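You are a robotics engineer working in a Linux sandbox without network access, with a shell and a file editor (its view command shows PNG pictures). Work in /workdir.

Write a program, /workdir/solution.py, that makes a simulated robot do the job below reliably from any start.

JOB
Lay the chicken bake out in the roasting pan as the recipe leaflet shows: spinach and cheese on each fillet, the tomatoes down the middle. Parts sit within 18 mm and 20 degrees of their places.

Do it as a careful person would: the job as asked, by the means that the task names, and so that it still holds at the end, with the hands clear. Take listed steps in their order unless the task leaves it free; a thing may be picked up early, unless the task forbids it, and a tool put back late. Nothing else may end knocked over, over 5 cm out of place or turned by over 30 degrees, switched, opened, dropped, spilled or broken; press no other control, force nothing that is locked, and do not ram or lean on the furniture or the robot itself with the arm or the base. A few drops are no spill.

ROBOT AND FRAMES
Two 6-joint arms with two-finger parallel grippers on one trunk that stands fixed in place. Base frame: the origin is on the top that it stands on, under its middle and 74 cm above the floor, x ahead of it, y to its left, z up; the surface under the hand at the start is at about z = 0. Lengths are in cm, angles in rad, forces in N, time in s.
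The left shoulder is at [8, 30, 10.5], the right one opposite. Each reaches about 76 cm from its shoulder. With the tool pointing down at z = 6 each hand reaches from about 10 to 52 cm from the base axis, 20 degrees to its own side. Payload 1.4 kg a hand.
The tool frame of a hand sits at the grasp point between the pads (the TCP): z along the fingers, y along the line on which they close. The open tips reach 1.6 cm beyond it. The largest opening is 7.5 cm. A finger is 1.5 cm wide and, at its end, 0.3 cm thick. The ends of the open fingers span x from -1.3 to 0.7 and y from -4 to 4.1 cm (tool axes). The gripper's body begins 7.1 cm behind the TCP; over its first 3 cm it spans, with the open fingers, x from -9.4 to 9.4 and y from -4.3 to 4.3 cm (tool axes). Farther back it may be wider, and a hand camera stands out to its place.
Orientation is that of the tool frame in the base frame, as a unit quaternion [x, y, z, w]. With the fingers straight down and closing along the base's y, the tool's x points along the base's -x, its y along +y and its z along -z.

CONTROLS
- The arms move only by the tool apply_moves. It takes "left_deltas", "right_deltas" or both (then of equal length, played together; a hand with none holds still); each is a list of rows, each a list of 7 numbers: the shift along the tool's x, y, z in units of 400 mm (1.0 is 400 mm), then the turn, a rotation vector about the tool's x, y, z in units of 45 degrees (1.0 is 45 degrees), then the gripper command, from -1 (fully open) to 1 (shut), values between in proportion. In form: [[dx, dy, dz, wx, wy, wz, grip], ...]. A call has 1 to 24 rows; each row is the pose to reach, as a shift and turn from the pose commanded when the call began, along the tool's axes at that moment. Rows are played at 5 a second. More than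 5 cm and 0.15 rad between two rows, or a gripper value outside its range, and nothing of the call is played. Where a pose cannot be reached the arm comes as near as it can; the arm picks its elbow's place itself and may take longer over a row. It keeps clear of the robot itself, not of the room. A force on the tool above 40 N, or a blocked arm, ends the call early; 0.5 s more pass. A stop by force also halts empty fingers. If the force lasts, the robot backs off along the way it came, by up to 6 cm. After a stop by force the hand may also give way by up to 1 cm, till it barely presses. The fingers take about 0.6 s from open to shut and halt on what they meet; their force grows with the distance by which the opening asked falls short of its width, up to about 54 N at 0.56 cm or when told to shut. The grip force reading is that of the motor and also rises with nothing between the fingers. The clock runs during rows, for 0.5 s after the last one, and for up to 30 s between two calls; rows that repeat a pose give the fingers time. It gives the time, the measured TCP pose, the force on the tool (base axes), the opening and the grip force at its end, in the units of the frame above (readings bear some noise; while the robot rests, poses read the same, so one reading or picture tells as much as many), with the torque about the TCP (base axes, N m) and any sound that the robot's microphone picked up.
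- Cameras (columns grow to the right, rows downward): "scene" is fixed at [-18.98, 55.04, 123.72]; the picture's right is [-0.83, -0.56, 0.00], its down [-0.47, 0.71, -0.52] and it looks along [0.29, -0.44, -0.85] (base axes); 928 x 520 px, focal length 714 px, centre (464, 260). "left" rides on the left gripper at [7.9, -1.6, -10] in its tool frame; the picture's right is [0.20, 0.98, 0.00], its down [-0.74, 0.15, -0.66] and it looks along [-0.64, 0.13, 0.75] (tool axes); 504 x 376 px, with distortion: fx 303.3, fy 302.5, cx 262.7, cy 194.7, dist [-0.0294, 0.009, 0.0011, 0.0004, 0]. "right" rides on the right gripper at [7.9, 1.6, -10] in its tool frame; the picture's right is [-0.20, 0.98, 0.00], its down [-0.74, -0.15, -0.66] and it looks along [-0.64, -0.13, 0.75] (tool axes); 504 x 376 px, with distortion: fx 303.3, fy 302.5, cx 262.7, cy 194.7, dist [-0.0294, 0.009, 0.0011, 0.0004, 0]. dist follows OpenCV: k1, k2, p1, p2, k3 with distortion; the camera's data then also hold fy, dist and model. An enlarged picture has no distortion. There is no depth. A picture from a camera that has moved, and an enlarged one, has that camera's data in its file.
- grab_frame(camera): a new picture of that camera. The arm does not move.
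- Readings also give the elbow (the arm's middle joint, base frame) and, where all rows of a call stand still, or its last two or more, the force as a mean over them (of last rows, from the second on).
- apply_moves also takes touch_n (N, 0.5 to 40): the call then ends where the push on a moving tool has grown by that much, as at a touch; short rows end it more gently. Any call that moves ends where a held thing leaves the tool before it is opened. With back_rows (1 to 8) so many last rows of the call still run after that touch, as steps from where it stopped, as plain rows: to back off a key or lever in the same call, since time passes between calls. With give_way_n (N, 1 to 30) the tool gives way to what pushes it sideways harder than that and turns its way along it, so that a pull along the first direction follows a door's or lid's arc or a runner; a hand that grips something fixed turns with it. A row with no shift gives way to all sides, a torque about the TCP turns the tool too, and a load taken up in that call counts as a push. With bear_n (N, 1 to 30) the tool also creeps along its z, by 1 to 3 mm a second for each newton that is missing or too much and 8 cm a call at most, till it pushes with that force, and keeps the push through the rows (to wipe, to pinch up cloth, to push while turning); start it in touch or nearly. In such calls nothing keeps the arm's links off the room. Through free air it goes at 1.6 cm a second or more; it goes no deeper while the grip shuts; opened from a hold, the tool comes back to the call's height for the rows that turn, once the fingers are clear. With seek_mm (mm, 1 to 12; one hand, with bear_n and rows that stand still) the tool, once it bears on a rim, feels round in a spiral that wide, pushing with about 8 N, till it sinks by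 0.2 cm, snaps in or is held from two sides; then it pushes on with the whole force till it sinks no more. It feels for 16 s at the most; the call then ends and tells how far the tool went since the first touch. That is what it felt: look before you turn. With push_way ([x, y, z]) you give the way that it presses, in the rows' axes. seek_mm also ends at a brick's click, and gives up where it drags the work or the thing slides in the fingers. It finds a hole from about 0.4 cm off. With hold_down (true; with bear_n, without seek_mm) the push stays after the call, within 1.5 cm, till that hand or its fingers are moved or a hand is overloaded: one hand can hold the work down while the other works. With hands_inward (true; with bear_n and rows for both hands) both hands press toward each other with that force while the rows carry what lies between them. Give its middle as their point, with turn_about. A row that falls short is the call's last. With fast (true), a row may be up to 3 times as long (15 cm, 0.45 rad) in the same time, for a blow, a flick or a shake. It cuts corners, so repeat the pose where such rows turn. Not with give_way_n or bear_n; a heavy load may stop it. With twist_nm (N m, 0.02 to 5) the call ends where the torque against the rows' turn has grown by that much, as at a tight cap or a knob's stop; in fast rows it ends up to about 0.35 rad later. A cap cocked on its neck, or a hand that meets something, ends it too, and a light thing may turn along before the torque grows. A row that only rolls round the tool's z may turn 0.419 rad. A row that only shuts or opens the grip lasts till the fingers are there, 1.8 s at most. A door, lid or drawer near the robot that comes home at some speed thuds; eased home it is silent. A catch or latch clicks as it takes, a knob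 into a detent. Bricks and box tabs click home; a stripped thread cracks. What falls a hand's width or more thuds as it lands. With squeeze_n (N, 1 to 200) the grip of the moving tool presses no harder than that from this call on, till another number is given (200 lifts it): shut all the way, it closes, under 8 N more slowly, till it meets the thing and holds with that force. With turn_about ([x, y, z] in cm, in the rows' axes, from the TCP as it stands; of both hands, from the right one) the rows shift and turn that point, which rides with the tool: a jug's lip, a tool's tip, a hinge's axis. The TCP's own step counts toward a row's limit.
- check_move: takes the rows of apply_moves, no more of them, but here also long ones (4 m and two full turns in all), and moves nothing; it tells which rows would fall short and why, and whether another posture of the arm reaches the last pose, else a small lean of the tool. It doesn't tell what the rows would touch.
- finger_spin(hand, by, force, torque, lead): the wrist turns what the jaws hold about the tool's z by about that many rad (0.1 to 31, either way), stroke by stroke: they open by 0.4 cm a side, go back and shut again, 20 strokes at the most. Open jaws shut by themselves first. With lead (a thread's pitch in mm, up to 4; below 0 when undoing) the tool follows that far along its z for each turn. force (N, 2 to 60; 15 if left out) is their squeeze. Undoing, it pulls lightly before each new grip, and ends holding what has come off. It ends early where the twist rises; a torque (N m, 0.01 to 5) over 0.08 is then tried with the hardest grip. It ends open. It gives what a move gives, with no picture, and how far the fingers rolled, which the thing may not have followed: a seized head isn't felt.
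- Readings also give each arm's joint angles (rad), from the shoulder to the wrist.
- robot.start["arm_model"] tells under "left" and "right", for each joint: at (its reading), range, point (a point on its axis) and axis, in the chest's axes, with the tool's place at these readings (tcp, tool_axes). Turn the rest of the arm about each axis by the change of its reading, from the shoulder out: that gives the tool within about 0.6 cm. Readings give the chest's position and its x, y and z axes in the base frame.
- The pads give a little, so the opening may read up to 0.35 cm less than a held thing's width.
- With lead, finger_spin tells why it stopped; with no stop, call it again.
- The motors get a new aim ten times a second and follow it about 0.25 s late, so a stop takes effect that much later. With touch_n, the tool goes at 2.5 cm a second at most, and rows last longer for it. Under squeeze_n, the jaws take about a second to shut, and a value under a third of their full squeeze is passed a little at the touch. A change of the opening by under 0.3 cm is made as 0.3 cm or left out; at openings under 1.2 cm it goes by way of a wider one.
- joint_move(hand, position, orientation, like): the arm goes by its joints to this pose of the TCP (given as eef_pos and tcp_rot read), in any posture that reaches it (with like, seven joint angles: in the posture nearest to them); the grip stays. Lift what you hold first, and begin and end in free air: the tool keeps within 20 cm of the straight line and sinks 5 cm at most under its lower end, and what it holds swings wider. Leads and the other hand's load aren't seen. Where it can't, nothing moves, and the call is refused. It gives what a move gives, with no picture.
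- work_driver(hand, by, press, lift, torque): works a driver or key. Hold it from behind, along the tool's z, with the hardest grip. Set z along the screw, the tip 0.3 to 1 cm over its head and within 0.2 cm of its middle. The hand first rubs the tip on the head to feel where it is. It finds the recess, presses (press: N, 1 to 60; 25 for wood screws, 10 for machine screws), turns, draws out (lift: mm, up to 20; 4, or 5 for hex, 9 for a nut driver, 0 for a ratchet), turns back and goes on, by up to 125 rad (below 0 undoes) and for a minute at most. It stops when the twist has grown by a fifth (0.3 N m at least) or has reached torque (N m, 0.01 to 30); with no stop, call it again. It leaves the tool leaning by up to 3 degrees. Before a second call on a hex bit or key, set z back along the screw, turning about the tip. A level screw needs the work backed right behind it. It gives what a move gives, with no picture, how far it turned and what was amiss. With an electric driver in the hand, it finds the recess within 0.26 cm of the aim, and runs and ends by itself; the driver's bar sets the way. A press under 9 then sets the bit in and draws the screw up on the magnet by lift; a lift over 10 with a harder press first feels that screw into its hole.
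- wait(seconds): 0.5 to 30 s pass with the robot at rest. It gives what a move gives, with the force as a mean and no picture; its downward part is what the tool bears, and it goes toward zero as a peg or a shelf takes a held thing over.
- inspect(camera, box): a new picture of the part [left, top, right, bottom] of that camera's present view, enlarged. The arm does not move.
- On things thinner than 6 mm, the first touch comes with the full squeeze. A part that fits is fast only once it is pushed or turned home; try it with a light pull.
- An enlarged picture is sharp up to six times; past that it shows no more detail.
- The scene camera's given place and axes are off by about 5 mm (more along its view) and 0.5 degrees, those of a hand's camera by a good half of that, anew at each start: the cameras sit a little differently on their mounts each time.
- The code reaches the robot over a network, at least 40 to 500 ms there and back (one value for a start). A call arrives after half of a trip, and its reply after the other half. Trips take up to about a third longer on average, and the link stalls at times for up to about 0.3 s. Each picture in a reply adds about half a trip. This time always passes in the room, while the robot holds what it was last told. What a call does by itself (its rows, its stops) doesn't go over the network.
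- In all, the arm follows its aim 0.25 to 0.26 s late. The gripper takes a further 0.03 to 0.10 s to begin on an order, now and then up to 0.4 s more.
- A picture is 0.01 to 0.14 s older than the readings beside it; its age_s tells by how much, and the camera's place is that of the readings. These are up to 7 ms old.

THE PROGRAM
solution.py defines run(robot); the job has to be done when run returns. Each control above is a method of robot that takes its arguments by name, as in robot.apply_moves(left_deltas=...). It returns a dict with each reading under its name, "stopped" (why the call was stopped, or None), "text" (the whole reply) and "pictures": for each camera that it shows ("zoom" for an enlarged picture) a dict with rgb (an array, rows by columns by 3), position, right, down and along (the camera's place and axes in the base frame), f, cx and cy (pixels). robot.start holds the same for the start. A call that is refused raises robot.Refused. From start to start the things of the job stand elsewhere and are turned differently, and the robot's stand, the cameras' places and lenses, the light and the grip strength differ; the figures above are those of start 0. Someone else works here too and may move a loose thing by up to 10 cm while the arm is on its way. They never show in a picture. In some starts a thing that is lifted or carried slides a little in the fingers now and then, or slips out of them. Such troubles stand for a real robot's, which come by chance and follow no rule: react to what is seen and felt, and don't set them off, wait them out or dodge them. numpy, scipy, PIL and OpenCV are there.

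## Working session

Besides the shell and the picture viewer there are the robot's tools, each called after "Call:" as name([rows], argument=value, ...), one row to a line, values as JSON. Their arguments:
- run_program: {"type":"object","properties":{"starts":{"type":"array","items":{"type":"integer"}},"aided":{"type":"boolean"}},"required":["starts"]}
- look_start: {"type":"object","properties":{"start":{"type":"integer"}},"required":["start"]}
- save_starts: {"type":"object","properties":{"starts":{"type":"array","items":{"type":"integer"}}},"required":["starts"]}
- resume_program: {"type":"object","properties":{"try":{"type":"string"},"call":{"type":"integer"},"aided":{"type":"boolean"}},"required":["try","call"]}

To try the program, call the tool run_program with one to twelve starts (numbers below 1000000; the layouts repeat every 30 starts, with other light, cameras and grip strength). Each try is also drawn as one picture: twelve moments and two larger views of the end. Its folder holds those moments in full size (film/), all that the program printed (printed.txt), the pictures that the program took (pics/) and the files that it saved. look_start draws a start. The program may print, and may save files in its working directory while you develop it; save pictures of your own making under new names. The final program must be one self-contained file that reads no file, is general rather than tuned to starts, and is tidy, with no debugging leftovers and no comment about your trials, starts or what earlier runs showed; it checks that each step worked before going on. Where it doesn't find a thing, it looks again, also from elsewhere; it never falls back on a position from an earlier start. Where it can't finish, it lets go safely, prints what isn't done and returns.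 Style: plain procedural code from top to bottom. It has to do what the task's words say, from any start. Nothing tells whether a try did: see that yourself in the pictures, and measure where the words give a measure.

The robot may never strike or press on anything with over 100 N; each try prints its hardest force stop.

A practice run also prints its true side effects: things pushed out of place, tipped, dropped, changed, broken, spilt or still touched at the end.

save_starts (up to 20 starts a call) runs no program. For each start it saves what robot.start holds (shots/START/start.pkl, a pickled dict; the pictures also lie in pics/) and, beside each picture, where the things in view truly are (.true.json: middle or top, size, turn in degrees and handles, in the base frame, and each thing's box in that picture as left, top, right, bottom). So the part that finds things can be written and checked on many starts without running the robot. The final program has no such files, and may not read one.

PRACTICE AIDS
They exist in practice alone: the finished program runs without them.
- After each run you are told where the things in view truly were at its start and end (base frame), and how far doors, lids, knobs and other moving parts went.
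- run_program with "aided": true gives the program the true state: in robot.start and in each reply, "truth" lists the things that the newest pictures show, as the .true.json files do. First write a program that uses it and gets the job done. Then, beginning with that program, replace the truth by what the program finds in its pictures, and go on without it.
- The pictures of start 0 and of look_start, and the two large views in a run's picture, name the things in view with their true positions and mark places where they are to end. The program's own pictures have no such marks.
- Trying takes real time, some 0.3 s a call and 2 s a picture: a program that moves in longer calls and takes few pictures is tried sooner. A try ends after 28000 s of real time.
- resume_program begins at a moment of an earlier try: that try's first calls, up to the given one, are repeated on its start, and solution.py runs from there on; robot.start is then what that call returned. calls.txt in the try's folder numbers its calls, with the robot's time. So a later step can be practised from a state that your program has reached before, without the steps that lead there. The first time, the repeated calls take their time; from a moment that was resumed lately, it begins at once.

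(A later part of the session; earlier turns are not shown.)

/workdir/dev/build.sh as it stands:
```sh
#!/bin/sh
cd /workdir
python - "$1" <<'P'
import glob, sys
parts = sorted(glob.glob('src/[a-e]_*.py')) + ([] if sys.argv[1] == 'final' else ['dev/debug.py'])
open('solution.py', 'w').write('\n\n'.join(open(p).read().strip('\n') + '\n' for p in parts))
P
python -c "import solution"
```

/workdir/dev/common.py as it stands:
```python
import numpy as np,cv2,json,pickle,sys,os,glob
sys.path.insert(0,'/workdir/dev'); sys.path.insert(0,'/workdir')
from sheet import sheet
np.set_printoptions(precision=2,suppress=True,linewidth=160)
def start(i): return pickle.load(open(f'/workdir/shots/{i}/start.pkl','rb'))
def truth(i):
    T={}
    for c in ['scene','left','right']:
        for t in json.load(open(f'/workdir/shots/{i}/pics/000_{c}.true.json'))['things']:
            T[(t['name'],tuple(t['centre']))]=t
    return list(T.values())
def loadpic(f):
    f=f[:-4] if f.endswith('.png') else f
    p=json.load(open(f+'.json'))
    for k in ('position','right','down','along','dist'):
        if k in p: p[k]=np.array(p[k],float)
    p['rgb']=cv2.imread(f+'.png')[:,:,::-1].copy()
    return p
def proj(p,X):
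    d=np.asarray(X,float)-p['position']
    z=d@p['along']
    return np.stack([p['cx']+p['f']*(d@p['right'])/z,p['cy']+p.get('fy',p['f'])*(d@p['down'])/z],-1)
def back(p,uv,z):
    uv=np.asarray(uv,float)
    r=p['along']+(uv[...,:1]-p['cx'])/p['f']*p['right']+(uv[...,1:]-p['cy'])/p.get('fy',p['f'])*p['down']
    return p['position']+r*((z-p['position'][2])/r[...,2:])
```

```bash
cd /workdir && ls && cp -r src src_v9 2>/dev/null; ls src; wc -l src/* solution.py
```

```text
dev
pics
runs
shots
solution.py
src
src_v1
src_v2
src_v3
src_v4
src_v5
src_v6
src_v7
src_v8
start0
a_facts.py
b_world.py
c_fit.py
d_plan.py
e_job.py
   205 src/a_facts.py
   352 src/b_world.py
   462 src/c_fit.py
   267 src/d_plan.py
   478 src/e_job.py
  1772 solution.py
  3536 total
```

```bash
cd /workdir && cat solution.py | sed -n 1,420p
```

```text
"""Lay the chicken bake out in the roasting pan as the recipe leaflet shows.

The hand cameras survey the table, and the same pictures calibrate the arms. Each piece is then
looked at, picked, carried, set down and looked at again. Lengths are in cm, angles in rad.
"""
from collections import Counter
from itertools import product

import cv2
import numpy as np
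from numpy.lib.stride_tricks import sliding_window_view
from scipy.linalg import block_diag
from scipy.spatial.transform import Rotation

# ---------------------------------------------------------------- the recipe and the things

# The leaflet's steps in their order: piece, and place in the pan's frame (x along its long side).
CORNERS = [(-6.5, 5.5), (6.5, -5.5), (6.5, 5.5), (-6.5, -5.5)]
RECIPE = [
    [('fillet', c) for c in CORNERS],
    [('red tomato', (-9.9, 0)), ('yellow tomato', (-3.3, 0)),
     ('yellow tomato', (3.3, 0)), ('red tomato', (9.9, 0))],
    [('spinach', c) for c in CORNERS],
    [('mozzarella', c) for c in CORNERS[:2]] + [('cheddar', c) for c in CORNERS[2:]],
]
PLACES = [place for step in RECIPE for place in step]
NEEDED = Counter(name for name, _ in PLACES)
UNDER = {'spinach': 'fillet', 'mozzarella': 'spinach', 'cheddar': 'spinach'}


def circle(radius, n=32):
    a = np.arange(n) * 2 * np.pi / n
    return radius * np.c_[np.cos(a), np.sin(a)]


def rounded_box(length, width, radius):
    a = np.linspace(0, np.pi / 2, 7)
    arc = np.c_[np.cos(a), np.sin(a)] * radius + [length / 2 - radius, width / 2 - radius]
    return np.vstack([arc, arc[::-1] * [-1, 1], -arc, arc[::-1] * [1, -1]])


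def solid(outline, layers):
    """Points on a convex body: its outline, scaled, at several heights."""
    return np.vstack([np.c_[outline * scale, np.full(len(outline), z)] for scale, z in layers])


# A fillet's narrow end points along its x.
FILLET_SIDE = np.array([[-5.05, 0.6], [-4.85, 1.15], [-4.5, 1.5], [-4, 1.83], [-3, 2.21],
                        [-2, 2.41], [-1, 2.4], [0, 2.34], [1, 2.26], [2, 2.16], [3, 1.92],
                        [4, 1.48], [4.5, 1.2], [4.9, 0.8], [5.05, 0.35]])
OUTLINE = {
    'fillet': np.vstack([FILLET_SIDE, FILLET_SIDE[::-1] * [1, -1]]),
    'red tomato': circle(1.45), 'yellow tomato': circle(1.45), 'spinach': circle(2.15),
    'mozzarella': circle(1.85), 'cheddar': circle(1.85),
    'pan': rounded_box(31, 23, 2.6),
    'fillet tray': rounded_box(21, 29, 1.6), 'topping tray': rounded_box(24, 29, 1.6),
}
HEIGHT = {'fillet': 2.2, 'red tomato': 2.6, 'yellow tomato': 2.6, 'spinach': 1.6, 'mozzarella': 1.5,
          'cheddar': 1.5, 'pan': 4.0, 'fillet tray': 1.1, 'topping tray': 1.1}
# Pieces are looked for in this order: from a stack's bottom up, and the larger orange one first.
PIECES = ['fillet', 'spinach', 'mozzarella', 'cheddar', 'red tomato', 'yellow tomato']
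VESSELS = ['pan', 'fillet tray', 'topping tray']
FLOOR = 0.4  # thickness of a vessel's bottom

# What makes a thing's edge in a picture, from its underside up. White cheese shows only its top.
BALL = [(0.96 * np.cos(a), 1.3 + 1.33 * np.sin(a)) for a in np.linspace(-1.4, 1.4, 11)]
LAYERS = {
    'fillet': [(0.9, 0.05), (1, 0.8), (0.93, 1.55), ((0.76, 0.67), 2.1)],
    'red tomato': BALL, 'yellow tomato': BALL,
    'spinach': [(0.9, 0.1), (0.99, 0.8), (0.93, 1.5)],
    'mozzarella': [(0.96, 1.35)],
    'cheddar': [(0.9, 0), (0.99, 0.45), (0.99, 1.25), (0.92, 1.48)],
    'pan': [(1, 3.8)], 'fillet tray': [(1, 1.0)], 'topping tray': [(1, 1.0)],
}
BODY = {name: solid(OUTLINE[name], LAYERS[name]) for name in LAYERS}

# ---------------------------------------------------------------- the robot

HANDS = ('left', 'right')
SIDE = {'left': -1, 'right': 1}
BASE = {'left': np.array([6.0, 30.0, 10.5]), 'right': np.array([6.0, -30.0, 10.5])}
JOINT_LOW = np.array([-2.5, -1.536, 0.55, -1.536, -1.53, -2.06])  # the elbow stays bent
JOINT_HIGH = np.array([2.5, 2.06, 3.054, 1.536, 1.53, 2.06])
SHOULDER, UPPER_ARM, FOREARM, WRIST, ELBOW_BEND = 2.0, 26.4, 25.22, 7.4, 0.2402
WRIST_TO_TCP = np.array([4.4, 0.0, 16.63])
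TIP = 1.6  # how far the fingertips reach beyond the TCP
WIDE_OPEN = 7.5
INWARD_SWING = 1.55  # any farther round, the arm would meet the trunk
PARKED = {hand: np.array([-SIDE[hand] * 1.0, -0.1, 1.7, 1.3, 0.0, 0.0]) for hand in HANDS}

# The right hand's camera in its tool frame (columns: right, down, along); the left one mirrors it.
CAMERA_PLACE = {hand: np.array([7.9, 1.6 * SIDE[hand], -10.0]) for hand in HANDS}
CAMERA_AXES = {'right': np.array([[-0.2032, -0.7393, -0.6419], [0.9791, -0.1524, -0.1345],
                                  [0.0017, -0.6558, 0.7549]])}
CAMERA_AXES['left'] = CAMERA_AXES['right'] * [[-1, 1, 1], [1, -1, -1], [-1, 1, 1]]

# Cross sections of a finger in the tool frame: z, least x, greatest x, thickness.
FINGER = np.array([[1.6, -0.7, 0.7, 0.3], [-1.0, -2.0, 0.7, 0.85], [-4.0, -4.5, 0.8, 1.9],
                   [-6.0, -8.5, 1.0, 2.7]])

# What must not meet the robot, as balls (x, y, z, radius) in the right hand's tool frame.
HAND_BALLS = np.array([[8.6, 2.0, -10.8, 2.0], [4.3, 0.3, -12.6, 1.5], [-4.4, 0, -13, 4.0],
                       [-1, 0, -9, 2.5], [-8, 0, -9, 2.5]])
FINGER_BALLS = np.array([[-0.1, 0, 0.9, 1.1], [-0.1, 0.15, -1.1, 1.4], [0.1, 1.1, -3.6, 1.3],
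                         [-0.3, 1.6, -6.2, 1.7], [-3, 0.35, -2.8, 1.8], [-5, 0.95, -5.6, 2.3],
                         [-8.1, 1.4, -5.9, 1.9]])
WRIST_MOTOR = np.array([-7.0, 0, 0, 3.5])  # from the wrist's middle; it does not roll with the hand

# The robot's parts as rounded boxes: middle, half sizes, radius.
ARM_FOOT = (0, 0.1, -6.2), (0.25, 7.2, 0), 3.6
ARM_SHOULDER = (1.2, 0, -0.3), (0.4, 0, 0.4), 4.7
ARM_UPPER = (0.2, 0, 13), (0.7, 1.4, 13), 2.2
TRUNK = [((-0.3, 0, 0), (0, 0, 3.8), 5.1), ((-1, 0, 30), (0, 0, 30), 2.0)]


def turn(axis, angle):
    """Rotation matrix about x, y or z (0, 1, 2); a stack of them for an array of angles."""
    i, j = (axis + 1) % 3, (axis + 2) % 3
    rot = np.zeros(np.shape(angle) + (3, 3))
    rot[..., axis, axis] = 1
    rot[..., i, i] = rot[..., j, j] = np.cos(angle)
    rot[..., j, i] = np.sin(angle)
    rot[..., i, j] = -np.sin(angle)
    return rot


def wrap(angle):
    return (angle + np.pi) % (2 * np.pi) - np.pi


def attitude(heading, tilt, cant):
    """Fingers down, closing across the heading; tilt swings their tips along it, cant across it."""
    return turn(2, heading) @ turn(0, cant) @ turn(1, np.pi - tilt)


def forward(hand, q):
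    """Place and axes of the tool for the six joint angles, or for a stack of postures."""
    q = np.moveaxis(q, -1, 0)
    fore = q[1] + q[2] - ELBOW_BEND
    pitch = q[1] + q[2] + q[3]
    out = SHOULDER + UPPER_ARM * np.sin(q[1]) + FOREARM * np.sin(fore) + WRIST * np.sin(pitch)
    up = UPPER_ARM * np.cos(q[1]) + FOREARM * np.cos(fore) + WRIST * np.cos(pitch)
    rot = turn(2, q[0]) @ turn(1, pitch) @ turn(0, q[4]) @ turn(2, q[5])
    wrist = np.stack([out * np.cos(q[0]), out * np.sin(q[0]), up], -1)
    return BASE[hand] + wrist + rot @ WRIST_TO_TCP, rot


def inverse(hand, place, rot):
    """Joint angles for one tool pose or a stack of them; NaN beyond the arm's length."""
    w = place - rot @ WRIST_TO_TCP - BASE[hand]
    q0 = np.arctan2(w[..., 1], w[..., 0])
    m = turn(2, -q0) @ rot
    pitch = np.arctan2(m[..., 0, 2], m[..., 2, 2]) % (2 * np.pi)
    out = np.hypot(w[..., 0], w[..., 1]) - SHOULDER - WRIST * np.sin(pitch)
    up = w[..., 2] - WRIST * np.cos(pitch)
    cos = (out ** 2 + up ** 2 - UPPER_ARM ** 2 - FOREARM ** 2) / (2 * UPPER_ARM * FOREARM)
    bend = np.arccos(np.where(abs(cos) <= 1, cos, np.nan))
    q1 = np.arctan2(out, up) - np.arctan2(FOREARM * np.sin(bend), UPPER_ARM + FOREARM * cos)
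    q2 = bend + ELBOW_BEND
    return np.stack([q0, q1, q2, pitch - q1 - q2, -np.arcsin(np.clip(m[..., 1, 2], -1, 1)),
                     np.arctan2(m[..., 1, 0], m[..., 1, 1])], -1)


def joint_room(q):
    """How far the tightest joint is from its limit; below zero where the pose is out of reach."""
    return np.nan_to_num(np.minimum(q - JOINT_LOW, JOINT_HIGH - q), nan=-9).min(-1)


def box_distance(points, middle, half, radius):
    """Distance of the points from a rounded box."""
    return np.linalg.norm(np.maximum(abs(points - middle) - half, 0), axis=-1) - radius


def wrist_motor(hand, q):
    """Where the motor that stands out behind the wrist is."""
    place, rot = forward(hand, q)
    return place - rot @ WRIST_TO_TCP + rot @ turn(2, -q[..., 5]) @ WRIST_MOTOR[:3]


def body_room(hand, q, gap):
    """Distance of a hand from the trunk, from its own arm and from the other one, parked."""
    place, rot = forward(hand, q)
    finger = FINGER_BALLS + [0, gap / 2, 0, 0]
    balls = np.vstack([HAND_BALLS * [1, SIDE[hand], 1, 1], finger, finger * [1, -1, 1, 1]])
    points = balls[:, :3] @ np.swapaxes(rot, -1, -2) + place[..., None, :]
    points = np.concatenate([points, wrist_motor(hand, q)[..., None, :]], -2)
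    distances = [box_distance(points, *part) for part in TRUNK]
    for arm, joints in {**PARKED, hand: q}.items():
        turned = (points - BASE[arm]) @ turn(2, joints[..., 0])
        raised = (turned - [SHOULDER, 0, 0]) @ turn(1, joints[..., 1])
        distances += [box_distance(points - BASE[arm], *ARM_FOOT),
                      box_distance(turned, *ARM_SHOULDER), box_distance(raised, *ARM_UPPER)]
    return (np.min(distances, 0) - np.r_[balls[:, 3], WRIST_MOTOR[3]]).min(-1)


def read_joints(hand, reply):
    """The six moving joints in a reply, signed so that one model serves both arms."""
    a, side = reply[hand + '_joint angles'], SIDE[hand]
    return np.array([side * a[0], a[1], a[3], a[4], side * (a[5] - np.pi / 2), side * a[6]])


def finger_sections(gap, side):
    """The four corners of each cross section of one finger, in the tool frame."""
    return np.array([[[x, side * (gap / 2 + y), z] for x in (low, high) for y in (0, thick)]
                     for z, low, high, thick in FINGER])


# ---------------------------------------------------------------- what is known of the world

# One vector with its covariance holds each arm's errors and each thing's x, y, underside z and yaw.
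OFFSETS, SHIFT, MOUNT_TURN, MOUNT_SHIFT = slice(0, 6), slice(6, 9), slice(9, 12), slice(12, 15)
EDGE_BIAS = {name: 15 + k for k, name in enumerate(BODY)}
ARM_DOUBT = np.r_[np.radians([1.5, 1.5, 1.5, 4, 2.5, 2.5]), [0.5] * 3, [0.005] * 3, [0.3] * 3,
                  [0.7] * len(BODY)]
ARM_AT = {'left': 0, 'right': len(ARM_DOUBT)}
SWAY_DOUBT = np.radians([0.12, 0.15, 0.15, 0.2, 0.2, 0.2])  # play of the joints, anew in each look
VESSEL_DOUBT = [1, 1, 0.05, 0.1]

# Maps of the table seen from above: columns along x, rows along y.
CELL, MAP_LOW, MAP_SIZE = 0.25, np.array([-4.0, -68.0]), (288, 592)
GRID = MAP_LOW + CELL * np.dstack(np.meshgrid(np.arange(MAP_SIZE[0]), np.arange(MAP_SIZE[1])))
FIXTURES = ([(rounded_box(7.6, 20.4, 0.3) + (5.6, y), 1.0) for y in (-30, 30)]  # outline, height
            + [(circle(3.5) + (6, y), 15.0) for y in (-30, 30)]
            + [(circle(5), 9.0), (circle(2) + (-1, 0), 40.0)])
LEAFLET_WIDTH, LEAFLET_LEAN = 42, np.radians(22)
WALLS = {'pan': [(1.1, 3.0), (1.5, 2.0), (1.9, 1.0), (2.3, FLOOR)],  # steps inward: inset, height
         'fillet tray': [(0.9, FLOOR)], 'topping tray': [(0.9, FLOOR)]}


def new_world(start):
    joints = {hand: read_joints(hand, start) for hand in HANDS}
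    return {
        'x': np.zeros(2 * len(ARM_DOUBT)), 'cov': np.diag(np.tile(ARM_DOUBT, 2) ** 2),
        'things': [], 'leaflet': None,
        'reply': start, 'home': joints,
        'aim': dict(joints),  # the posture last commanded
        'adrift': dict.fromkeys(HANDS, False),  # whether a stop has left that posture in doubt
        'gap': dict.fromkeys(HANDS, WIDE_OPEN), 'held': dict.fromkeys(HANDS),
        'slid': np.zeros(3),  # how far the held piece is from its planned place, in the tool frame
        'sway': dict.fromkeys(HANDS, np.zeros(6)),
        'cast': dict.fromkeys(HANDS, np.zeros(2)),  # each camera's colour cast
        'stale': True,  # whether a survey is due
        'surveys': 0, 'idle': 0,  # surveys in all, and since a piece was last touched
        'counted': 0,  # pieces found in the last survey
        'attempts': Counter(), 'passed': set(),  # by place of the recipe
        'baulked': [],  # hand and tool pose of each grasp that did not work
    }


def arm_errors(world, hand):
    return world['x'][ARM_AT[hand]:ARM_AT[hand] + len(ARM_DOUBT)]


def arm_shift(world, hand, errors):
    """The readings place the TCP well at the start posture, whatever the joint offsets are."""
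    home = world['home'][hand]
    return errors[SHIFT] + forward(hand, home)[0] - forward(hand, home + errors[OFFSETS])[0]


def true_tool(world, hand, q, errors=None):
    """Where the tool truly is when its joints read q."""
    errors = arm_errors(world, hand) if errors is None else errors
    place, rot = forward(hand, q + errors[OFFSETS])
    return place + arm_shift(world, hand, errors), rot


def joints_for(world, hand, place, rot):
    """The joint readings at which the tool truly has this pose."""
    errors = arm_errors(world, hand)
    q = inverse(hand, place - arm_shift(world, hand, errors), rot)
    return q - errors[OFFSETS] - world['sway'][hand]


def add_thing(world, name, pose, doubt=None):
    """Enter a thing, with counts of the pictures that have seen it and that have missed it."""
    thing = {'name': name, 'at': len(world['x']), 'seen': 0, 'missed': 0, 'vote': 0}
    world['x'] = np.r_[world['x'], pose]
    world['cov'] = block_diag(world['cov'], np.diag(np.square(doubt or fresh_doubt(name, pose[2]))))
    world['things'].append(thing)
    return thing


def pose_of(world, thing):
    return world['x'][thing['at']:thing['at'] + 4].copy()


def reset_thing(world, thing, pose):
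    """Put a thing at a pose that the next pictures are free to correct."""
    part = slice(thing['at'], thing['at'] + 4)
    world['x'][part] = pose
    world['cov'][part, :] = world['cov'][:, part] = 0
    world['cov'][part, part] = np.diag(np.square(fresh_doubt(thing['name'], pose[2])))


def fresh_doubt(name, height):
    """How far a thing's x, y, z and yaw may be off before the pictures have been fitted."""
    if name in VESSELS:
        return VESSEL_DOUBT
    return [1, 1, 0.05 if height < 1 else 0.2, 0.2 if name == 'fillet' else 0.001]


def things_named(world, *names):
    return [thing for thing in world['things'] if thing['name'] in names]


def count_pieces(world, *names):
    """How many such pieces are known, on the table or in a hand."""
    held = [piece for piece in world['held'].values() if piece]
    return sum(thing['name'] in names for thing in world['things'] + held)


def to_table(pose, points):
    """From a thing's frame to the table's, for points of two or three coordinates."""
    n = np.shape(points)[-1]
    return points @ turn(2, pose[3])[:n, :n].T + pose[:n]


def to_thing(pose, points):
    n = np.shape(points)[-1]
    return (points - pose[:n]) @ turn(2, pose[3])[:n, :n]


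def covers(world, thing, spot, margin=0.0):
    """Whether a spot lies inside a thing's outline by more than the margin."""
    local = to_thing(pose_of(world, thing), spot[:2])
    outline = OUTLINE[thing['name']].astype(np.float32)
    return cv2.pointPolygonTest(outline, (float(local[0]), float(local[1])), True) > margin


def load_on(world, piece):
    """The pieces that lie on a piece."""
    level = pose_of(world, piece)[2] + 0.6 * HEIGHT[piece['name']]
    higher = [other for other in things_named(world, *PIECES) if pose_of(world, other)[2] > level]
    return [other for other in higher if covers(world, piece, pose_of(world, other), -1.0)]


def held_points(world, hand):
    """Points on the piece that a hand holds, in its tool frame."""
    held = world['held'][hand]
    place, rot = held['grasp']
    return (to_table(held['pose'], BODY[held['name']]) - place) @ rot + world['slid']


def cells(points):
    """Index of the map's cells under the points."""
    index = np.rint((points[..., :2] - MAP_LOW) / CELL).astype(int)
    return np.clip(index[..., 1], 0, MAP_SIZE[1] - 1), np.clip(index[..., 0], 0, MAP_SIZE[0] - 1)


def paint(image, outline, value):
    """Fill a convex outline on a map."""
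    corners = np.rint((outline - MAP_LOW) / CELL * 16).astype(np.int32)
    cv2.fillConvexPoly(image, corners, float(value), shift=4)


def relief(world, without=()):
    """Maps of the height of everything on the table, and of which thing is uppermost."""
    height, owner = np.zeros((2, MAP_SIZE[1], MAP_SIZE[0]), np.float32)
    for thing in sorted(world['things'], key=lambda t: (t['name'] in PIECES, pose_of(world, t)[2])):
        if thing in without:
            continue
        name, pose = thing['name'], pose_of(world, thing)
        outline = OUTLINE[name]
        paint(height, to_table(pose, outline), pose[2] + HEIGHT[name])
        paint(owner, to_table(pose, outline), thing['at'])
        for inset, z in WALLS.get(name, []):
            paint(height, to_table(pose, outline * (1 - inset / outline.max(0))), z)
    if world['leaflet'] is not None:
        for back in np.arange(0, 5, 0.5):
            slab = rounded_box(15, LEAFLET_WIDTH + 2, 0.1) + [7.5 + back, 0]
            outline = to_table(world['leaflet'], slab)
            paint(height, outline, (back + 0.5) / np.tan(LEAFLET_LEAN))
            paint(owner, outline, 1)
    for outline, z in FIXTURES:
        paint(height, outline, z)
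        paint(owner, outline, 1)
    return height, owner


# ---------------------------------------------------------------- pictures

OPEN_ROWS = 298  # the gripper's body fills the rest of a hand camera's picture

# The image in which each thing stands out, and those, with their gains, that fall off at its edge.
COLOUR = {'fillet': 'pink', 'red tomato': 'red', 'yellow tomato': 'orange', 'cheddar': 'orange',
          'spinach': 'green', **dict.fromkeys(VESSELS, 'grey')}
EDGES = {**{name: [(colour, 1)] for name, colour in COLOUR.items()},
         'spinach': [('dark green', 0.6)],
         'mozzarella': [('light', 6), ('light', -3.5), ('cream', 10)]}


def ramp(value, zero, one):
    """Goes straight from 0 to 1 between two values, and is level beyond them."""
    return np.clip((value - zero) / (one - zero), 0, 1)


def make_view(world, hand, picture):
    """A hand camera's picture, undistorted, as images of how strongly it shows each colour."""
    f, cx, cy = picture['f'], picture['cx'], picture['cy']
    lens = np.array([[f, 0, cx], [0, picture.get('fy', f), cy], [0, 0, 1]])
    ideal = np.array([[f, 0, cx], [0, f, cy], [0, 0, 1]])
    rgb = cv2.undistort(np.ascontiguousarray(picture['rgb']), lens,
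                        np.array(picture.get('dist', np.zeros(5)), float), None, ideal)
    log = np.log(cv2.GaussianBlur(rgb[:OPEN_ROWS].astype(np.float32), (0, 0), 0.8) + 8)
    light, red, yellow = log.mean(2), log[..., 0] - log[..., 1], log[..., 1] - log[..., 2]
    grey = (red < 0.09) & (red > -0.15) & (abs(yellow) < 0.16) & (light > 4.6) & (light < 5.4)
    if grey.mean() > 0.06:
        world['cast'][hand] = np.array([np.median(red[grey]), np.median(yellow[grey])])
    red, yellow = red - float(world['cast'][hand][0]), yellow - float(world['cast'][hand][1])
    green = ramp(0.3 * yellow - red, 0.03, 0.16) * ramp(red, 0.12, 0.04) * ramp(light, 5.2, 4.8)
    green = cv2.morphologyEx(green, cv2.MORPH_CLOSE, np.ones((5, 5)))
    # Glare clips the red and pales an orange piece, which then stands out by green over blue.
    orange = (np.sqrt(np.maximum(red + yellow + 0.1, 0))
              + 0.007 * np.exp(log[..., 1]) * (1 - np.exp(-np.maximum(yellow, 0))))
    images = {
        'light': light, 'hue': red / np.maximum(yellow, 0.1),
        'pink': ramp(red - 0.7 * yellow, 0.0, 0.2) * ramp(red, 1.1, 0.8),
        'red': ramp(red - 0.5 * yellow, 0.25, 0.7),
        'orange': 1.2 * orange * np.maximum(ramp(red, -0.08, 0.0), ramp(log[..., 0], 5.4, 5.5)),
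        'green': green,
```

```bash
cd /workdir && timeout 560 python dev/fake.py 3 9 2>&1 | tail -20; sh dev/build.sh; wc -l solution.py; free -m
```

```text
3 undone [] fff*ff*fryyrssssmmcc moves 398 t 989 short 0 self 3.2 bias 0.8 pitch 1 bad [] cpu 43
9 undone [] ffffryy*yr[r t-20 c0]ssssmmc[l t0 c0]c moves 388 t 992 short 0 self 0.8 bias -0.3 pitch -8 bad [] cpu 51
1866 solution.py
               total        used        free      shared  buff/cache   available
Mem:            3984         409        3508          13         309        3575
Swap:              0           0           0
```

```bash
cd /workdir && cat src/c_fit.py | sed -n 25,470p
```

```text
def unhidden(maps, eye, points, at):
    """Which points the camera sees past all things but the one they belong to."""
    height, owner = maps
    climb = np.arange(0.5, 14, 0.4)[:, None, None]
    ray = points + (eye - points) * climb / (eye[2] - points[:, 2:])
    return ~((height[cells(ray)] > ray[..., 2]) & (owner[cells(ray)] != at)).any(0)


def find_edges(view, name, pixel, normal, reach):
    """How far out from each pixel the thing's colour ends, and whether there is such an edge."""
    half = 3 if name == 'mozzarella' else 6
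    steps = np.arange(-2 * reach - half, 2 * reach + half + 1) / 2
    line = pixel[:, None] + steps[None, :, None] * normal[:, None]
    kernel = np.r_[np.ones(half), 0, -np.ones(half)] / half
    drop = np.max([gain * sliding_window_view(sample(view[image], line), len(kernel), 1) @ kernel
                   for image, gain in EDGES[name]], 0)
    steps = steps[half:-half]
    peak = (drop >= np.roll(drop, 1, 1)) & (drop >= np.roll(drop, -1, 1)) & (abs(steps) < reach)
    best = (np.minimum(drop, 1.5) * peak * np.exp(-(steps / reach) ** 2)).argmax(1)
    each = np.arange(len(pixel))
    return steps[best], (drop * peak)[each, best] > 0.25, sample(view['open'], line).min(1) > 0.99


def against_table(maps, eye, points, middle, at):
    """Which points of a vessel's rim have bare table, or its own wall, showing just outside."""
    height, owner = maps
    beyond = points + 0.8 * (points - middle) / np.linalg.norm(points - middle, axis=1)[:, None]
    table = cells(eye + (beyond - eye) * eye[2] / (eye[2] - beyond[:, 2:]))
    return (owner[table] == 0) | ((owner[table] == at) & (height[table] > 3.5))


def fit_outline(view, cam, maps, name, at, guess, reaches):
    """Slide a thing's outline from the guess onto its edges in one picture.

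    The sighting tells how much of the outline is shown, and what share of that lies on an edge.
    """
    eye, pose, sighting = cam[0], np.array(guess, float), None
    doubt = np.array([1, 1, 0.5, 0.15 if name == 'fillet' or name in VESSELS else 0.001])
    for reach in reaches:
        local, pixel, normal = silhouette(view, cam, name, pose)
        points = to_table(pose, local)
        offset, found, free = find_edges(view, name, pixel, normal, reach)
        free &= unhidden(maps, eye, points, at)
        free &= np.linalg.norm(points[:, :2] - eye[:2], axis=1) < 1.5 * (eye[2] - points[:, 2])
        if name in VESSELS:
            free &= against_table(maps, eye, points, pose[:3], at)
        found &= free
        edge = pixel + offset[:, None] * normal
        moved = [project(view, cam, to_table(pose + d, local)) for d in np.eye(4) * 0.01]
        slope = ((moved - pixel) * normal).sum(2).T / 0.01
        step = np.zeros(4)
        for scale in (reach, reach / 2, 1.5):
            weight = found / (1 + ((offset - slope @ step) / scale) ** 2) / 4
            step = np.linalg.solve(slope.T @ (slope * weight[:, None]) + np.diag(doubt ** -2),
                                   slope.T @ (weight * offset) - (pose - guess) / doubt ** 2)
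        pose = pose + step
        miss = np.where(found, abs(offset - slope @ step), 9)[free]
        slack = {'spinach': 0.22, 'fillet': 0.18, 'pan': 0.3}.get(name, 0.14)
        slack = max(1.3, slack * view['lens'][0, 0] / np.linalg.norm(pose[:3] - eye))
        sighting = {'view': view, 'name': name, 'at': at, 'pose': pose, 'local': local[found],
                    'edge': edge[found], 'normal': normal[found], 'shown': free.mean(),
                    'share': (miss < slack).sum() / max(free.sum(), 1),
                    'cost': np.minimum(miss / slack, 2).sum() / max(free.sum(), 1)}
        if found.sum() < 4:
            break
    return sighting


def misses(view, cam, sightings, x, errors, nudge=np.zeros(4)):
    """Pixels by which the things' outlines pass the edges found for them."""
    points = np.vstack([to_table(x[s['at']:s['at'] + 4] + nudge, s['local']) for s in sightings])
    edge, normal = (np.vstack([s[key] for s in sightings]) for key in ('edge', 'normal'))
    bias = np.concatenate([[errors[EDGE_BIAS[s['name']]] * s['local'].any()] * len(s['edge'])
                           for s in sightings])
    return ((project(view, cam, points) - edge) * normal).sum(1) + bias


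def adjust(world, sightings, scales=(6, 3, 2, 1.5), sway=SWAY_DOUBT):
    """Bring the arms' errors and the things' poses in line with the sightings, by least squares."""
    views = list({id(s['view']): s['view'] for s in sightings}.values())
    size, arm = len(world['x']), len(ARM_DOUBT)
    prior = np.r_[world['x'], np.zeros(6 * len(views))]
    known = block_diag(np.linalg.inv(world['cov']), np.diag(np.tile(sway, len(views)) ** -2))
    x = prior.copy()
    for scale in scales:
        normal, pull = known.copy(), known @ (prior - x)
        for k, view in enumerate(views):
            mine = [s for s in sightings if s['view'] is view]
            own = np.r_[ARM_AT[view['hand']] + np.arange(arm), size + 6 * k + np.arange(6)]
            cam = camera(world, view, x[own[:arm]], x[own[arm:]])
            miss = misses(view, cam, mine, x, x[own])
            slope = np.zeros((len(miss), len(x)))
            for column, d in zip(own, np.eye(len(own)) * 1e-4):
                varied = x[own] + d
                moved = camera(world, view, varied[:arm], varied[arm:])
                slope[:, column] = (misses(view, moved, mine, x, varied) - miss) / 1e-4
            at = np.concatenate([[s['at']] * len(s['edge']) for s in mine])
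            for column, d in enumerate(np.eye(4) * 1e-4):
                nudged = misses(view, cam, mine, x, x[own], d)
                slope[np.arange(len(miss)), at + column] = (nudged - miss) / 1e-4
            noise = np.concatenate([[EDGE_NOISE.get(s['name'], 2)] * len(s['edge']) for s in mine])
            weight = 1 / (1 + (miss / scale) ** 2) / noise ** 2
            normal += slope.T @ (slope * weight[:, None])
            pull -= slope.T @ (weight * miss)
        x += np.linalg.solve(normal, pull)
    world['x'], world['cov'] = x[:size], np.linalg.inv(normal)[:size, :size]
    for k, view in enumerate(views):
        view['sway'] = x[size + 6 * k:size + 6 * k + 6]


def calibrate_mount(world, hand, views):
    """The fingertips, seen in every picture, tell where the camera sits on the hand."""
    view = views[0]
    light = np.percentile([np.exp(v['light'], dtype=np.float32) for v in views], 70, axis=0)
    tips = np.array([[0.7, side * (view['gap'] / 2 + 0.15), TIP] for side in (-1, 1)])
    errors = arm_errors(world, hand)
    expected = project(view, mount(hand, errors), tips)
    found = []
    for u, v in expected.astype(int):
        window = light[v - 30:v + 30, u - 35:u + 35]
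        rows, cols = np.nonzero(window < np.percentile(window, [3, 70]).mean())
        found.append([u - 35 + cols[rows <= rows.min() + 2].mean(), v - 30 + rows.min() - 1.5])
    miss = (found - expected).ravel()
    if abs(miss).max() < 25:
        slope = np.zeros((4, len(world['x'])))
        for k, d in enumerate(np.eye(len(errors)) * 1e-4):
            moved = project(view, mount(hand, errors + d), tips)
            slope[:, ARM_AT[hand] + k] = (moved - expected).ravel() / 1e-4
        gain = world['cov'] @ slope.T @ np.linalg.inv(slope @ world['cov'] @ slope.T + np.eye(4))
        world['x'] += gain @ miss
        world['cov'] -= gain @ slope @ world['cov']


def calibrate_roughly(world, spots):
    """First values for the arms' errors, from pieces whose middles show in several pictures."""
    spots = sorted((s for s in spots if s['score'] > 0.7 and s['name'] != 'mozzarella'),
                   key=lambda s: -s['score'])
    draft = dict(world)
    for radius in (2.5, 2.0, 1.5, 1.2):
        places = np.array([on_plane(s['view'], camera(draft, s['view']), s['pixel'], 1.5)
                           for s in spots])
        draft = dict(world, things=[])
        sightings, left = [], list(range(len(spots)))
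        while left:
            name, middle = spots[left[0]]['name'], places[left[0]]
            reach = radius * (1.5 if name == 'fillet' else 1)
            for _ in range(3):
                near = [k for k in left
                        if spots[k]['name'] == name and np.linalg.norm(places[k] - middle) < reach]
                middle = places[near].mean(0)
            left = [k for k in left[1:] if k not in near]
            if len(near) > 2:
                pose = [*middle[:2], 0.3 + HEIGHT[name] / 2, 0]
                at = add_thing(draft, name, pose, [5, 5, 0.2, 0.001])['at']
                sightings += [{'view': spots[k]['view'], 'name': name, 'at': at,
                               'local': np.zeros((2, 3)), 'normal': np.eye(2),
                               'edge': np.tile(spots[k]['pixel'], (2, 1))} for k in near]
        if not sightings:
            return
        adjust(draft, sightings, (30, 12, 6, 4))
    world['x'] = draft['x'][:len(world['x'])]


def mosaic(world, views, z, images):
    """Mean over the views, on the map, of the images that a function gives for each view."""
    total = 0
    for view in views:
        cam = camera(world, view)
        total = total + np.array([from_above(view, cam, image * view['open'], z)
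                                  for image in (1, *images(view))])
    return total[1:] / (total[0] + 0.5)


def vessel_marks(view):
    """Images that tell the vessels apart: grey against wood, foil, chicken and spinach."""
    light, grey = view['light'].astype(np.float32), view['grey']
    crinkle = ramp(cv2.blur(abs(light - cv2.blur(light, (9, 9))), (9, 9)), 0.012, 0.035)
    return 2 * grey - 1, crinkle * grey, view['pink'], view['green']


def best_match(score, yaws):
    """The pose on the map at which a score map, made for each yaw, is highest, and that score."""
    peaks = [(cv2.minMaxLoc(score(yaw)), yaw) for yaw in yaws]
    (_, best, _, (col, row)), yaw = max(peaks, key=lambda peak: peak[0][1])
    return np.r_[GRID[row, col], 0, yaw], best


def move_vessel(world, vessel, pose):
    """If a vessel is found off its known pose, move it there with all that it holds."""
    before = pose_of(world, vessel)
    yaw = wrap(2 * (pose[3] - before[3])) / 2
    pose = np.r_[pose[:3], before[3] + yaw]
    if np.linalg.norm(pose[:2] - before[:2]) + 15 * abs(yaw) > 1.3:
        for piece in things_named(world, *PIECES):
            was = pose_of(world, piece)
            if covers(world, vessel, was):
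                place = to_table(pose, to_thing(before, was[:3]))
                reset_thing(world, piece, np.r_[place, was[3] + yaw])
        reset_thing(world, vessel, pose)


def find_vessels(world, views):
    """Find the pan and the trays, and then the leaflet on the table that they leave free."""
    yaws, taken = np.radians(np.arange(-180, 0, 3)), np.zeros(MAP_SIZE[::-1], np.float32)
    for name in sorted(VESSELS, key=lambda name: not things_named(world, name)):
        grey, foil, pink, green = mosaic(world, views, HEIGHT[name], vessel_marks)
        inside = 2 * {'pan': foil, 'fillet tray': pink, 'topping tray': green}[name] - 3 * taken
        old = things_named(world, name)
        near = np.linalg.norm(GRID - pose_of(world, old[0])[:2], axis=2) < 15 if old else 1

        def likeness(yaw):
            rim = smooth(grey, band(name, yaw, -1.5, 0) - 0.5 * band(name, yaw, 0.1, 1.2))
            return near * (rim + smooth(inside, band(name, yaw, -99, -2.5)))

        pose, score = best_match(likeness, yaws)
        if score < 0.7:
            world['things'] = [t for t in world['things'] if t not in old]
            continue
        paint(taken, to_table(pose, OUTLINE[name]), 1)
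        if old:
            move_vessel(world, old[0], pose)
        else:
            add_thing(world, name, pose)
    find_leaflet(world, views, (taken == 0) & (GRID[..., 0] > 42))


def find_leaflet(world, views, region):
    """Find the leaflet's foot, a straight edge from wood to grey, so that the arms keep off it."""
    grey = mosaic(world, views, 0, vessel_marks)[0] * region
    steps = np.dstack(np.meshgrid(*[np.arange(-90, 91) * CELL] * 2))

    def foot(yaw):
        back, along = np.moveaxis(to_thing([0, 0, 0, yaw], steps), 2, 0)
        kernel = np.sign(back) * (abs(back) < 2) * (abs(along) < LEAFLET_WIDTH / 2)
        return smooth(grey, kernel / abs(kernel).sum())

    pose, score = best_match(foot, np.radians(np.arange(-14, 15, 2)))
    if score > 0.4:
        world['leaflet'] = pose


def fits_of(world, views, maps, name, at, pose, reaches):
    """A thing's outline fitted in every view that shows some of it."""
    fits = []
    for view in views:
        cam = camera(world, view)
        if sample(view['open'], project(view, cam, to_table(pose, BODY[name]))).mean() > 0.12:
            fits.append(fit_outline(view, cam, maps, name, at, pose, reaches))
    return fits


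def is_seen(fit):
    """Whether enough of a fitted outline lies on edges of the picture."""
    if fit['name'] in VESSELS:
        return fit['shown'] > 0.1 and fit['share'] > 0.55
    return fit['shown'] > 0.45 and fit['share'] > 0.68


def is_missed(fit):
    """Whether the thing would show in the picture, but does not."""
    return fit['shown'] > (0.2 if fit['name'] in VESSELS else 0.6) and fit['share'] < 0.4


def narrow_end_vote(world, fits, maps):
    """Above zero where a fillet's outline fits better as it is than turned end for end."""
    vote = 0
    for fit in fits:
        if fit['shown'] > 0.7:
            other = fit_outline(fit['view'], camera(world, fit['view']), maps, 'fillet', fit['at'],
                                fit['pose'] + [0, 0, 0, np.pi], (6, 4))
            vote += (other['cost'] - fit['cost']) * (is_seen(fit) or is_seen(other))
    return vote


def check_thing(world, views, maps, thing):
    """A known thing's sightings in the views; a fillet is turned end for end if they say so."""
    name, at = thing['name'], thing['at']
    reaches = (14, 8, 5) if name in VESSELS else (12, 6, 4)
    fits = fits_of(world, views, maps, name, at, pose_of(world, thing), reaches)
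    if name == 'fillet':
        thing['vote'] = min(thing['vote'] + narrow_end_vote(world, fits, maps), 2)
        if thing['vote'] < 0:
            thing['vote'] *= -1
            world['x'][at + 3] += np.pi
            fits = fits_of(world, views, maps, name, at, pose_of(world, thing), reaches)
    thing['seen'], thing['missed'] = sum(map(is_seen, fits)), sum(map(is_missed, fits))
    return [fit for fit in fits if is_seen(fit)]


def resting_poses(world, maps, spot):
    """Where on its line of sight a spotted piece could rest on what is known to be there."""
    view, name = spot['view'], spot['name']
    cam = camera(world, view)
    middle = LAYERS[name][0][1] if name == 'mozzarella' else HEIGHT[name] / 2
    for z in np.arange(6, -0.1, -0.2):
        place = on_plane(view, cam, spot['pixel'], z + middle)
        ground = maps[0][cells(place)]
        if z - 0.15 < ground < z + 0.15:
            for yaw in (0, np.pi) if name == 'fillet' else (0,):
                yield np.r_[place[:2], ground, spot['yaw'] + yaw]


def is_known(world, spot):
    """Whether a known piece of that colour shows where one was spotted."""
    view, name = spot['view'], spot['name']
    cam = camera(world, view)
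    alike = ('cheddar', 'yellow tomato') if name in ('cheddar', 'yellow tomato') else (name,)
    for piece in things_named(world, *alike):
        pixels = project(view, cam, to_table(pose_of(world, piece), BODY[piece['name']]))
        hull = cv2.convexHull(pixels.astype(np.float32))
        if cv2.pointPolygonTest(hull, tuple(spot['pixel']), False) > 0:
            return True
    return False


def add_new_pieces(world, views, spots):
    """Take into the world each spotted piece that it lacks and that the pictures bear out."""
    sightings, maps = [], relief(world)
    for spot in sorted(spots, key=lambda s: (PIECES.index(s['name']), -s['score'])):
        view, name = spot['view'], spot['name']
        all_found = name == 'mozzarella' and count_pieces(world, name) >= NEEDED[name]
        if all_found or is_known(world, spot):
            continue
        cam = camera(world, view)
        fits = [(fit_outline(view, cam, maps, name, -1, pose, (10, 6, 4)), pose[2])
                for pose in resting_poses(world, maps, spot)]
        fits = [(fit, z) for fit, z in fits
                if fit['shown'] > 0.65 and fit['share'] > 0.8 and abs(fit['pose'][2] - z) < 1]
        if not fits:
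            continue
        fit, z = min(fits, key=lambda f: f[0]['cost'] + 0.3 * abs(f[0]['pose'][2] - f[1]))
        ray = fit['pose'][:3] - cam[0]
        pose = np.r_[fit['pose'][:3] + ray * (z - fit['pose'][2]) / ray[2], fit['pose'][3]]
        piece = add_thing(world, name, pose)
        seen = check_thing(world, views, maps, piece)
        if piece['seen'] < max(min(len(views), 2), 2 * piece['missed']):
            world['things'].remove(piece)
            continue
        sightings += seen
        maps = relief(world)
    return sightings


def check_things(world, views):
    """Sightings of the known things. An uncovered piece that is plainly gone is forgotten."""
    maps, sightings = relief(world), []
    for thing in sorted(world['things'], key=lambda t: -pose_of(world, t)[2]):
        covered = thing['name'] in PIECES and load_on(world, thing)
        if covered and thing['name'] != 'fillet':
            continue
        seen = check_thing(world, views, maps, thing)
        if thing['name'] in PIECES and not covered and thing['missed'] > thing['seen']:
            world['things'].remove(thing)
        else:
            sightings += seen
    return sightings


def merge_doubles(world):
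    """Of two pieces that have come to lie at one place, keep the one seen more often."""
    kept = []
    for piece in sorted(things_named(world, *PIECES), key=lambda piece: -piece['seen']):
        place = pose_of(world, piece)[:3]
        if any(np.linalg.norm(place - other) < 1.0 for other in kept):
            world['things'].remove(piece)
        kept.append(place)


def observe_table(world, views):
    """Bring the world up to date with pictures of the whole table."""
    spots = [spot for view in views for spot in spot_pieces(world, view)]
    if not world['things']:
        calibrate_roughly(world, spots)
    for thing in world['things']:
        reset_thing(world, thing, pose_of(world, thing))
    find_vessels(world, views)
    for _ in range(2):
        adjust(world, check_things(world, views) + add_new_pieces(world, views, spots))
        merge_doubles(world)


def observe_held_fillet(world, view):
    """Find how far the held fillet has slid in the fingers, as if it lay where it was taken."""
    hand = view['hand']
    pose, (place, rot) = world['held'][hand]['pose'], world['held'][hand]['grasp']
    eye, axes = mount(hand, arm_errors(world, hand))
    cam, bare = (place + rot @ eye, rot @ axes), dict(view, open=open_part(view, []))
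    nothing = np.zeros((2, MAP_SIZE[1], MAP_SIZE[0]))
    guesses = [np.r_[to_table(pose, np.array([x, 0, z])), pose[3]]
               for x in range(-4, 5) for z in (0, -1.2)]
    fits = [fit_outline(bare, cam, nothing, 'fillet', 0, guess, (14, 8, 5)) for guess in guesses]
    fit = min((fit for fit in fits if is_seen(fit)), key=lambda fit: fit['cost'], default=None)
    if fit:
        slid = (fit['pose'] - pose)[:3] @ rot * [1, 0, 1]
        if np.linalg.norm(slid - world['slid']) > 0.5:
            world['slid'] = slid


def find_sway(world, view):
    """Find the joints' play in one picture, with all else held where it is known to be."""
    maps, fits = relief(world), []
    for thing in world['things']:
        pose = pose_of(world, thing)
        fits += fits_of(world, [view], maps, thing['name'], thing['at'], pose, (20, 10, 5))
    frozen = dict(world, cov=world['cov'] * 1e-3)
    adjust(frozen, [fit for fit in fits if is_seen(fit)], (12, 6, 3, 2), 3 * SWAY_DOUBT)


def displacement(world, fit):
    """How far a sighted thing's edges are, on average, from where they were known to be."""
    view = fit['view']
    cam = camera(world, view)
    pixels = abs(misses(view, cam, [fit], world['x'], arm_errors(world, view['hand']))).mean()
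    distance = np.linalg.norm(to_table(fit['pose'], fit['local']) - cam[0], axis=1).mean()
    return pixels * distance / view['lens'][0, 0]


def observe_near(world, view):
    """Bring the world up to date with one picture. False if it shows that a vessel has moved."""
    hand = view['hand']
    own = ARM_AT[hand] + np.arange(9)
    world['cov'][own, own] += (0.03 * ARM_DOUBT[:9]) ** 2  # the arm's errors change with posture
    find_sway(world, view)
    sightings = check_things(world, [view])
    in_place = not any(vessel['missed'] for vessel in things_named(world, *VESSELS))
    for fit in sightings:
        thing = next(thing for thing in world['things'] if thing['at'] == fit['at'])
        off = displacement(world, fit)
        if thing['name'] in VESSELS:
            in_place &= off < 0.5
        elif off > 0.25:
            reset_thing(world, thing, pose_of(world, thing))
    if in_place:
        adjust(world, sightings + add_new_pieces(world, [view], spot_pieces(world, view)))
        merge_doubles(world)
    world['sway'][hand] = view['sway']
    return in_place
```

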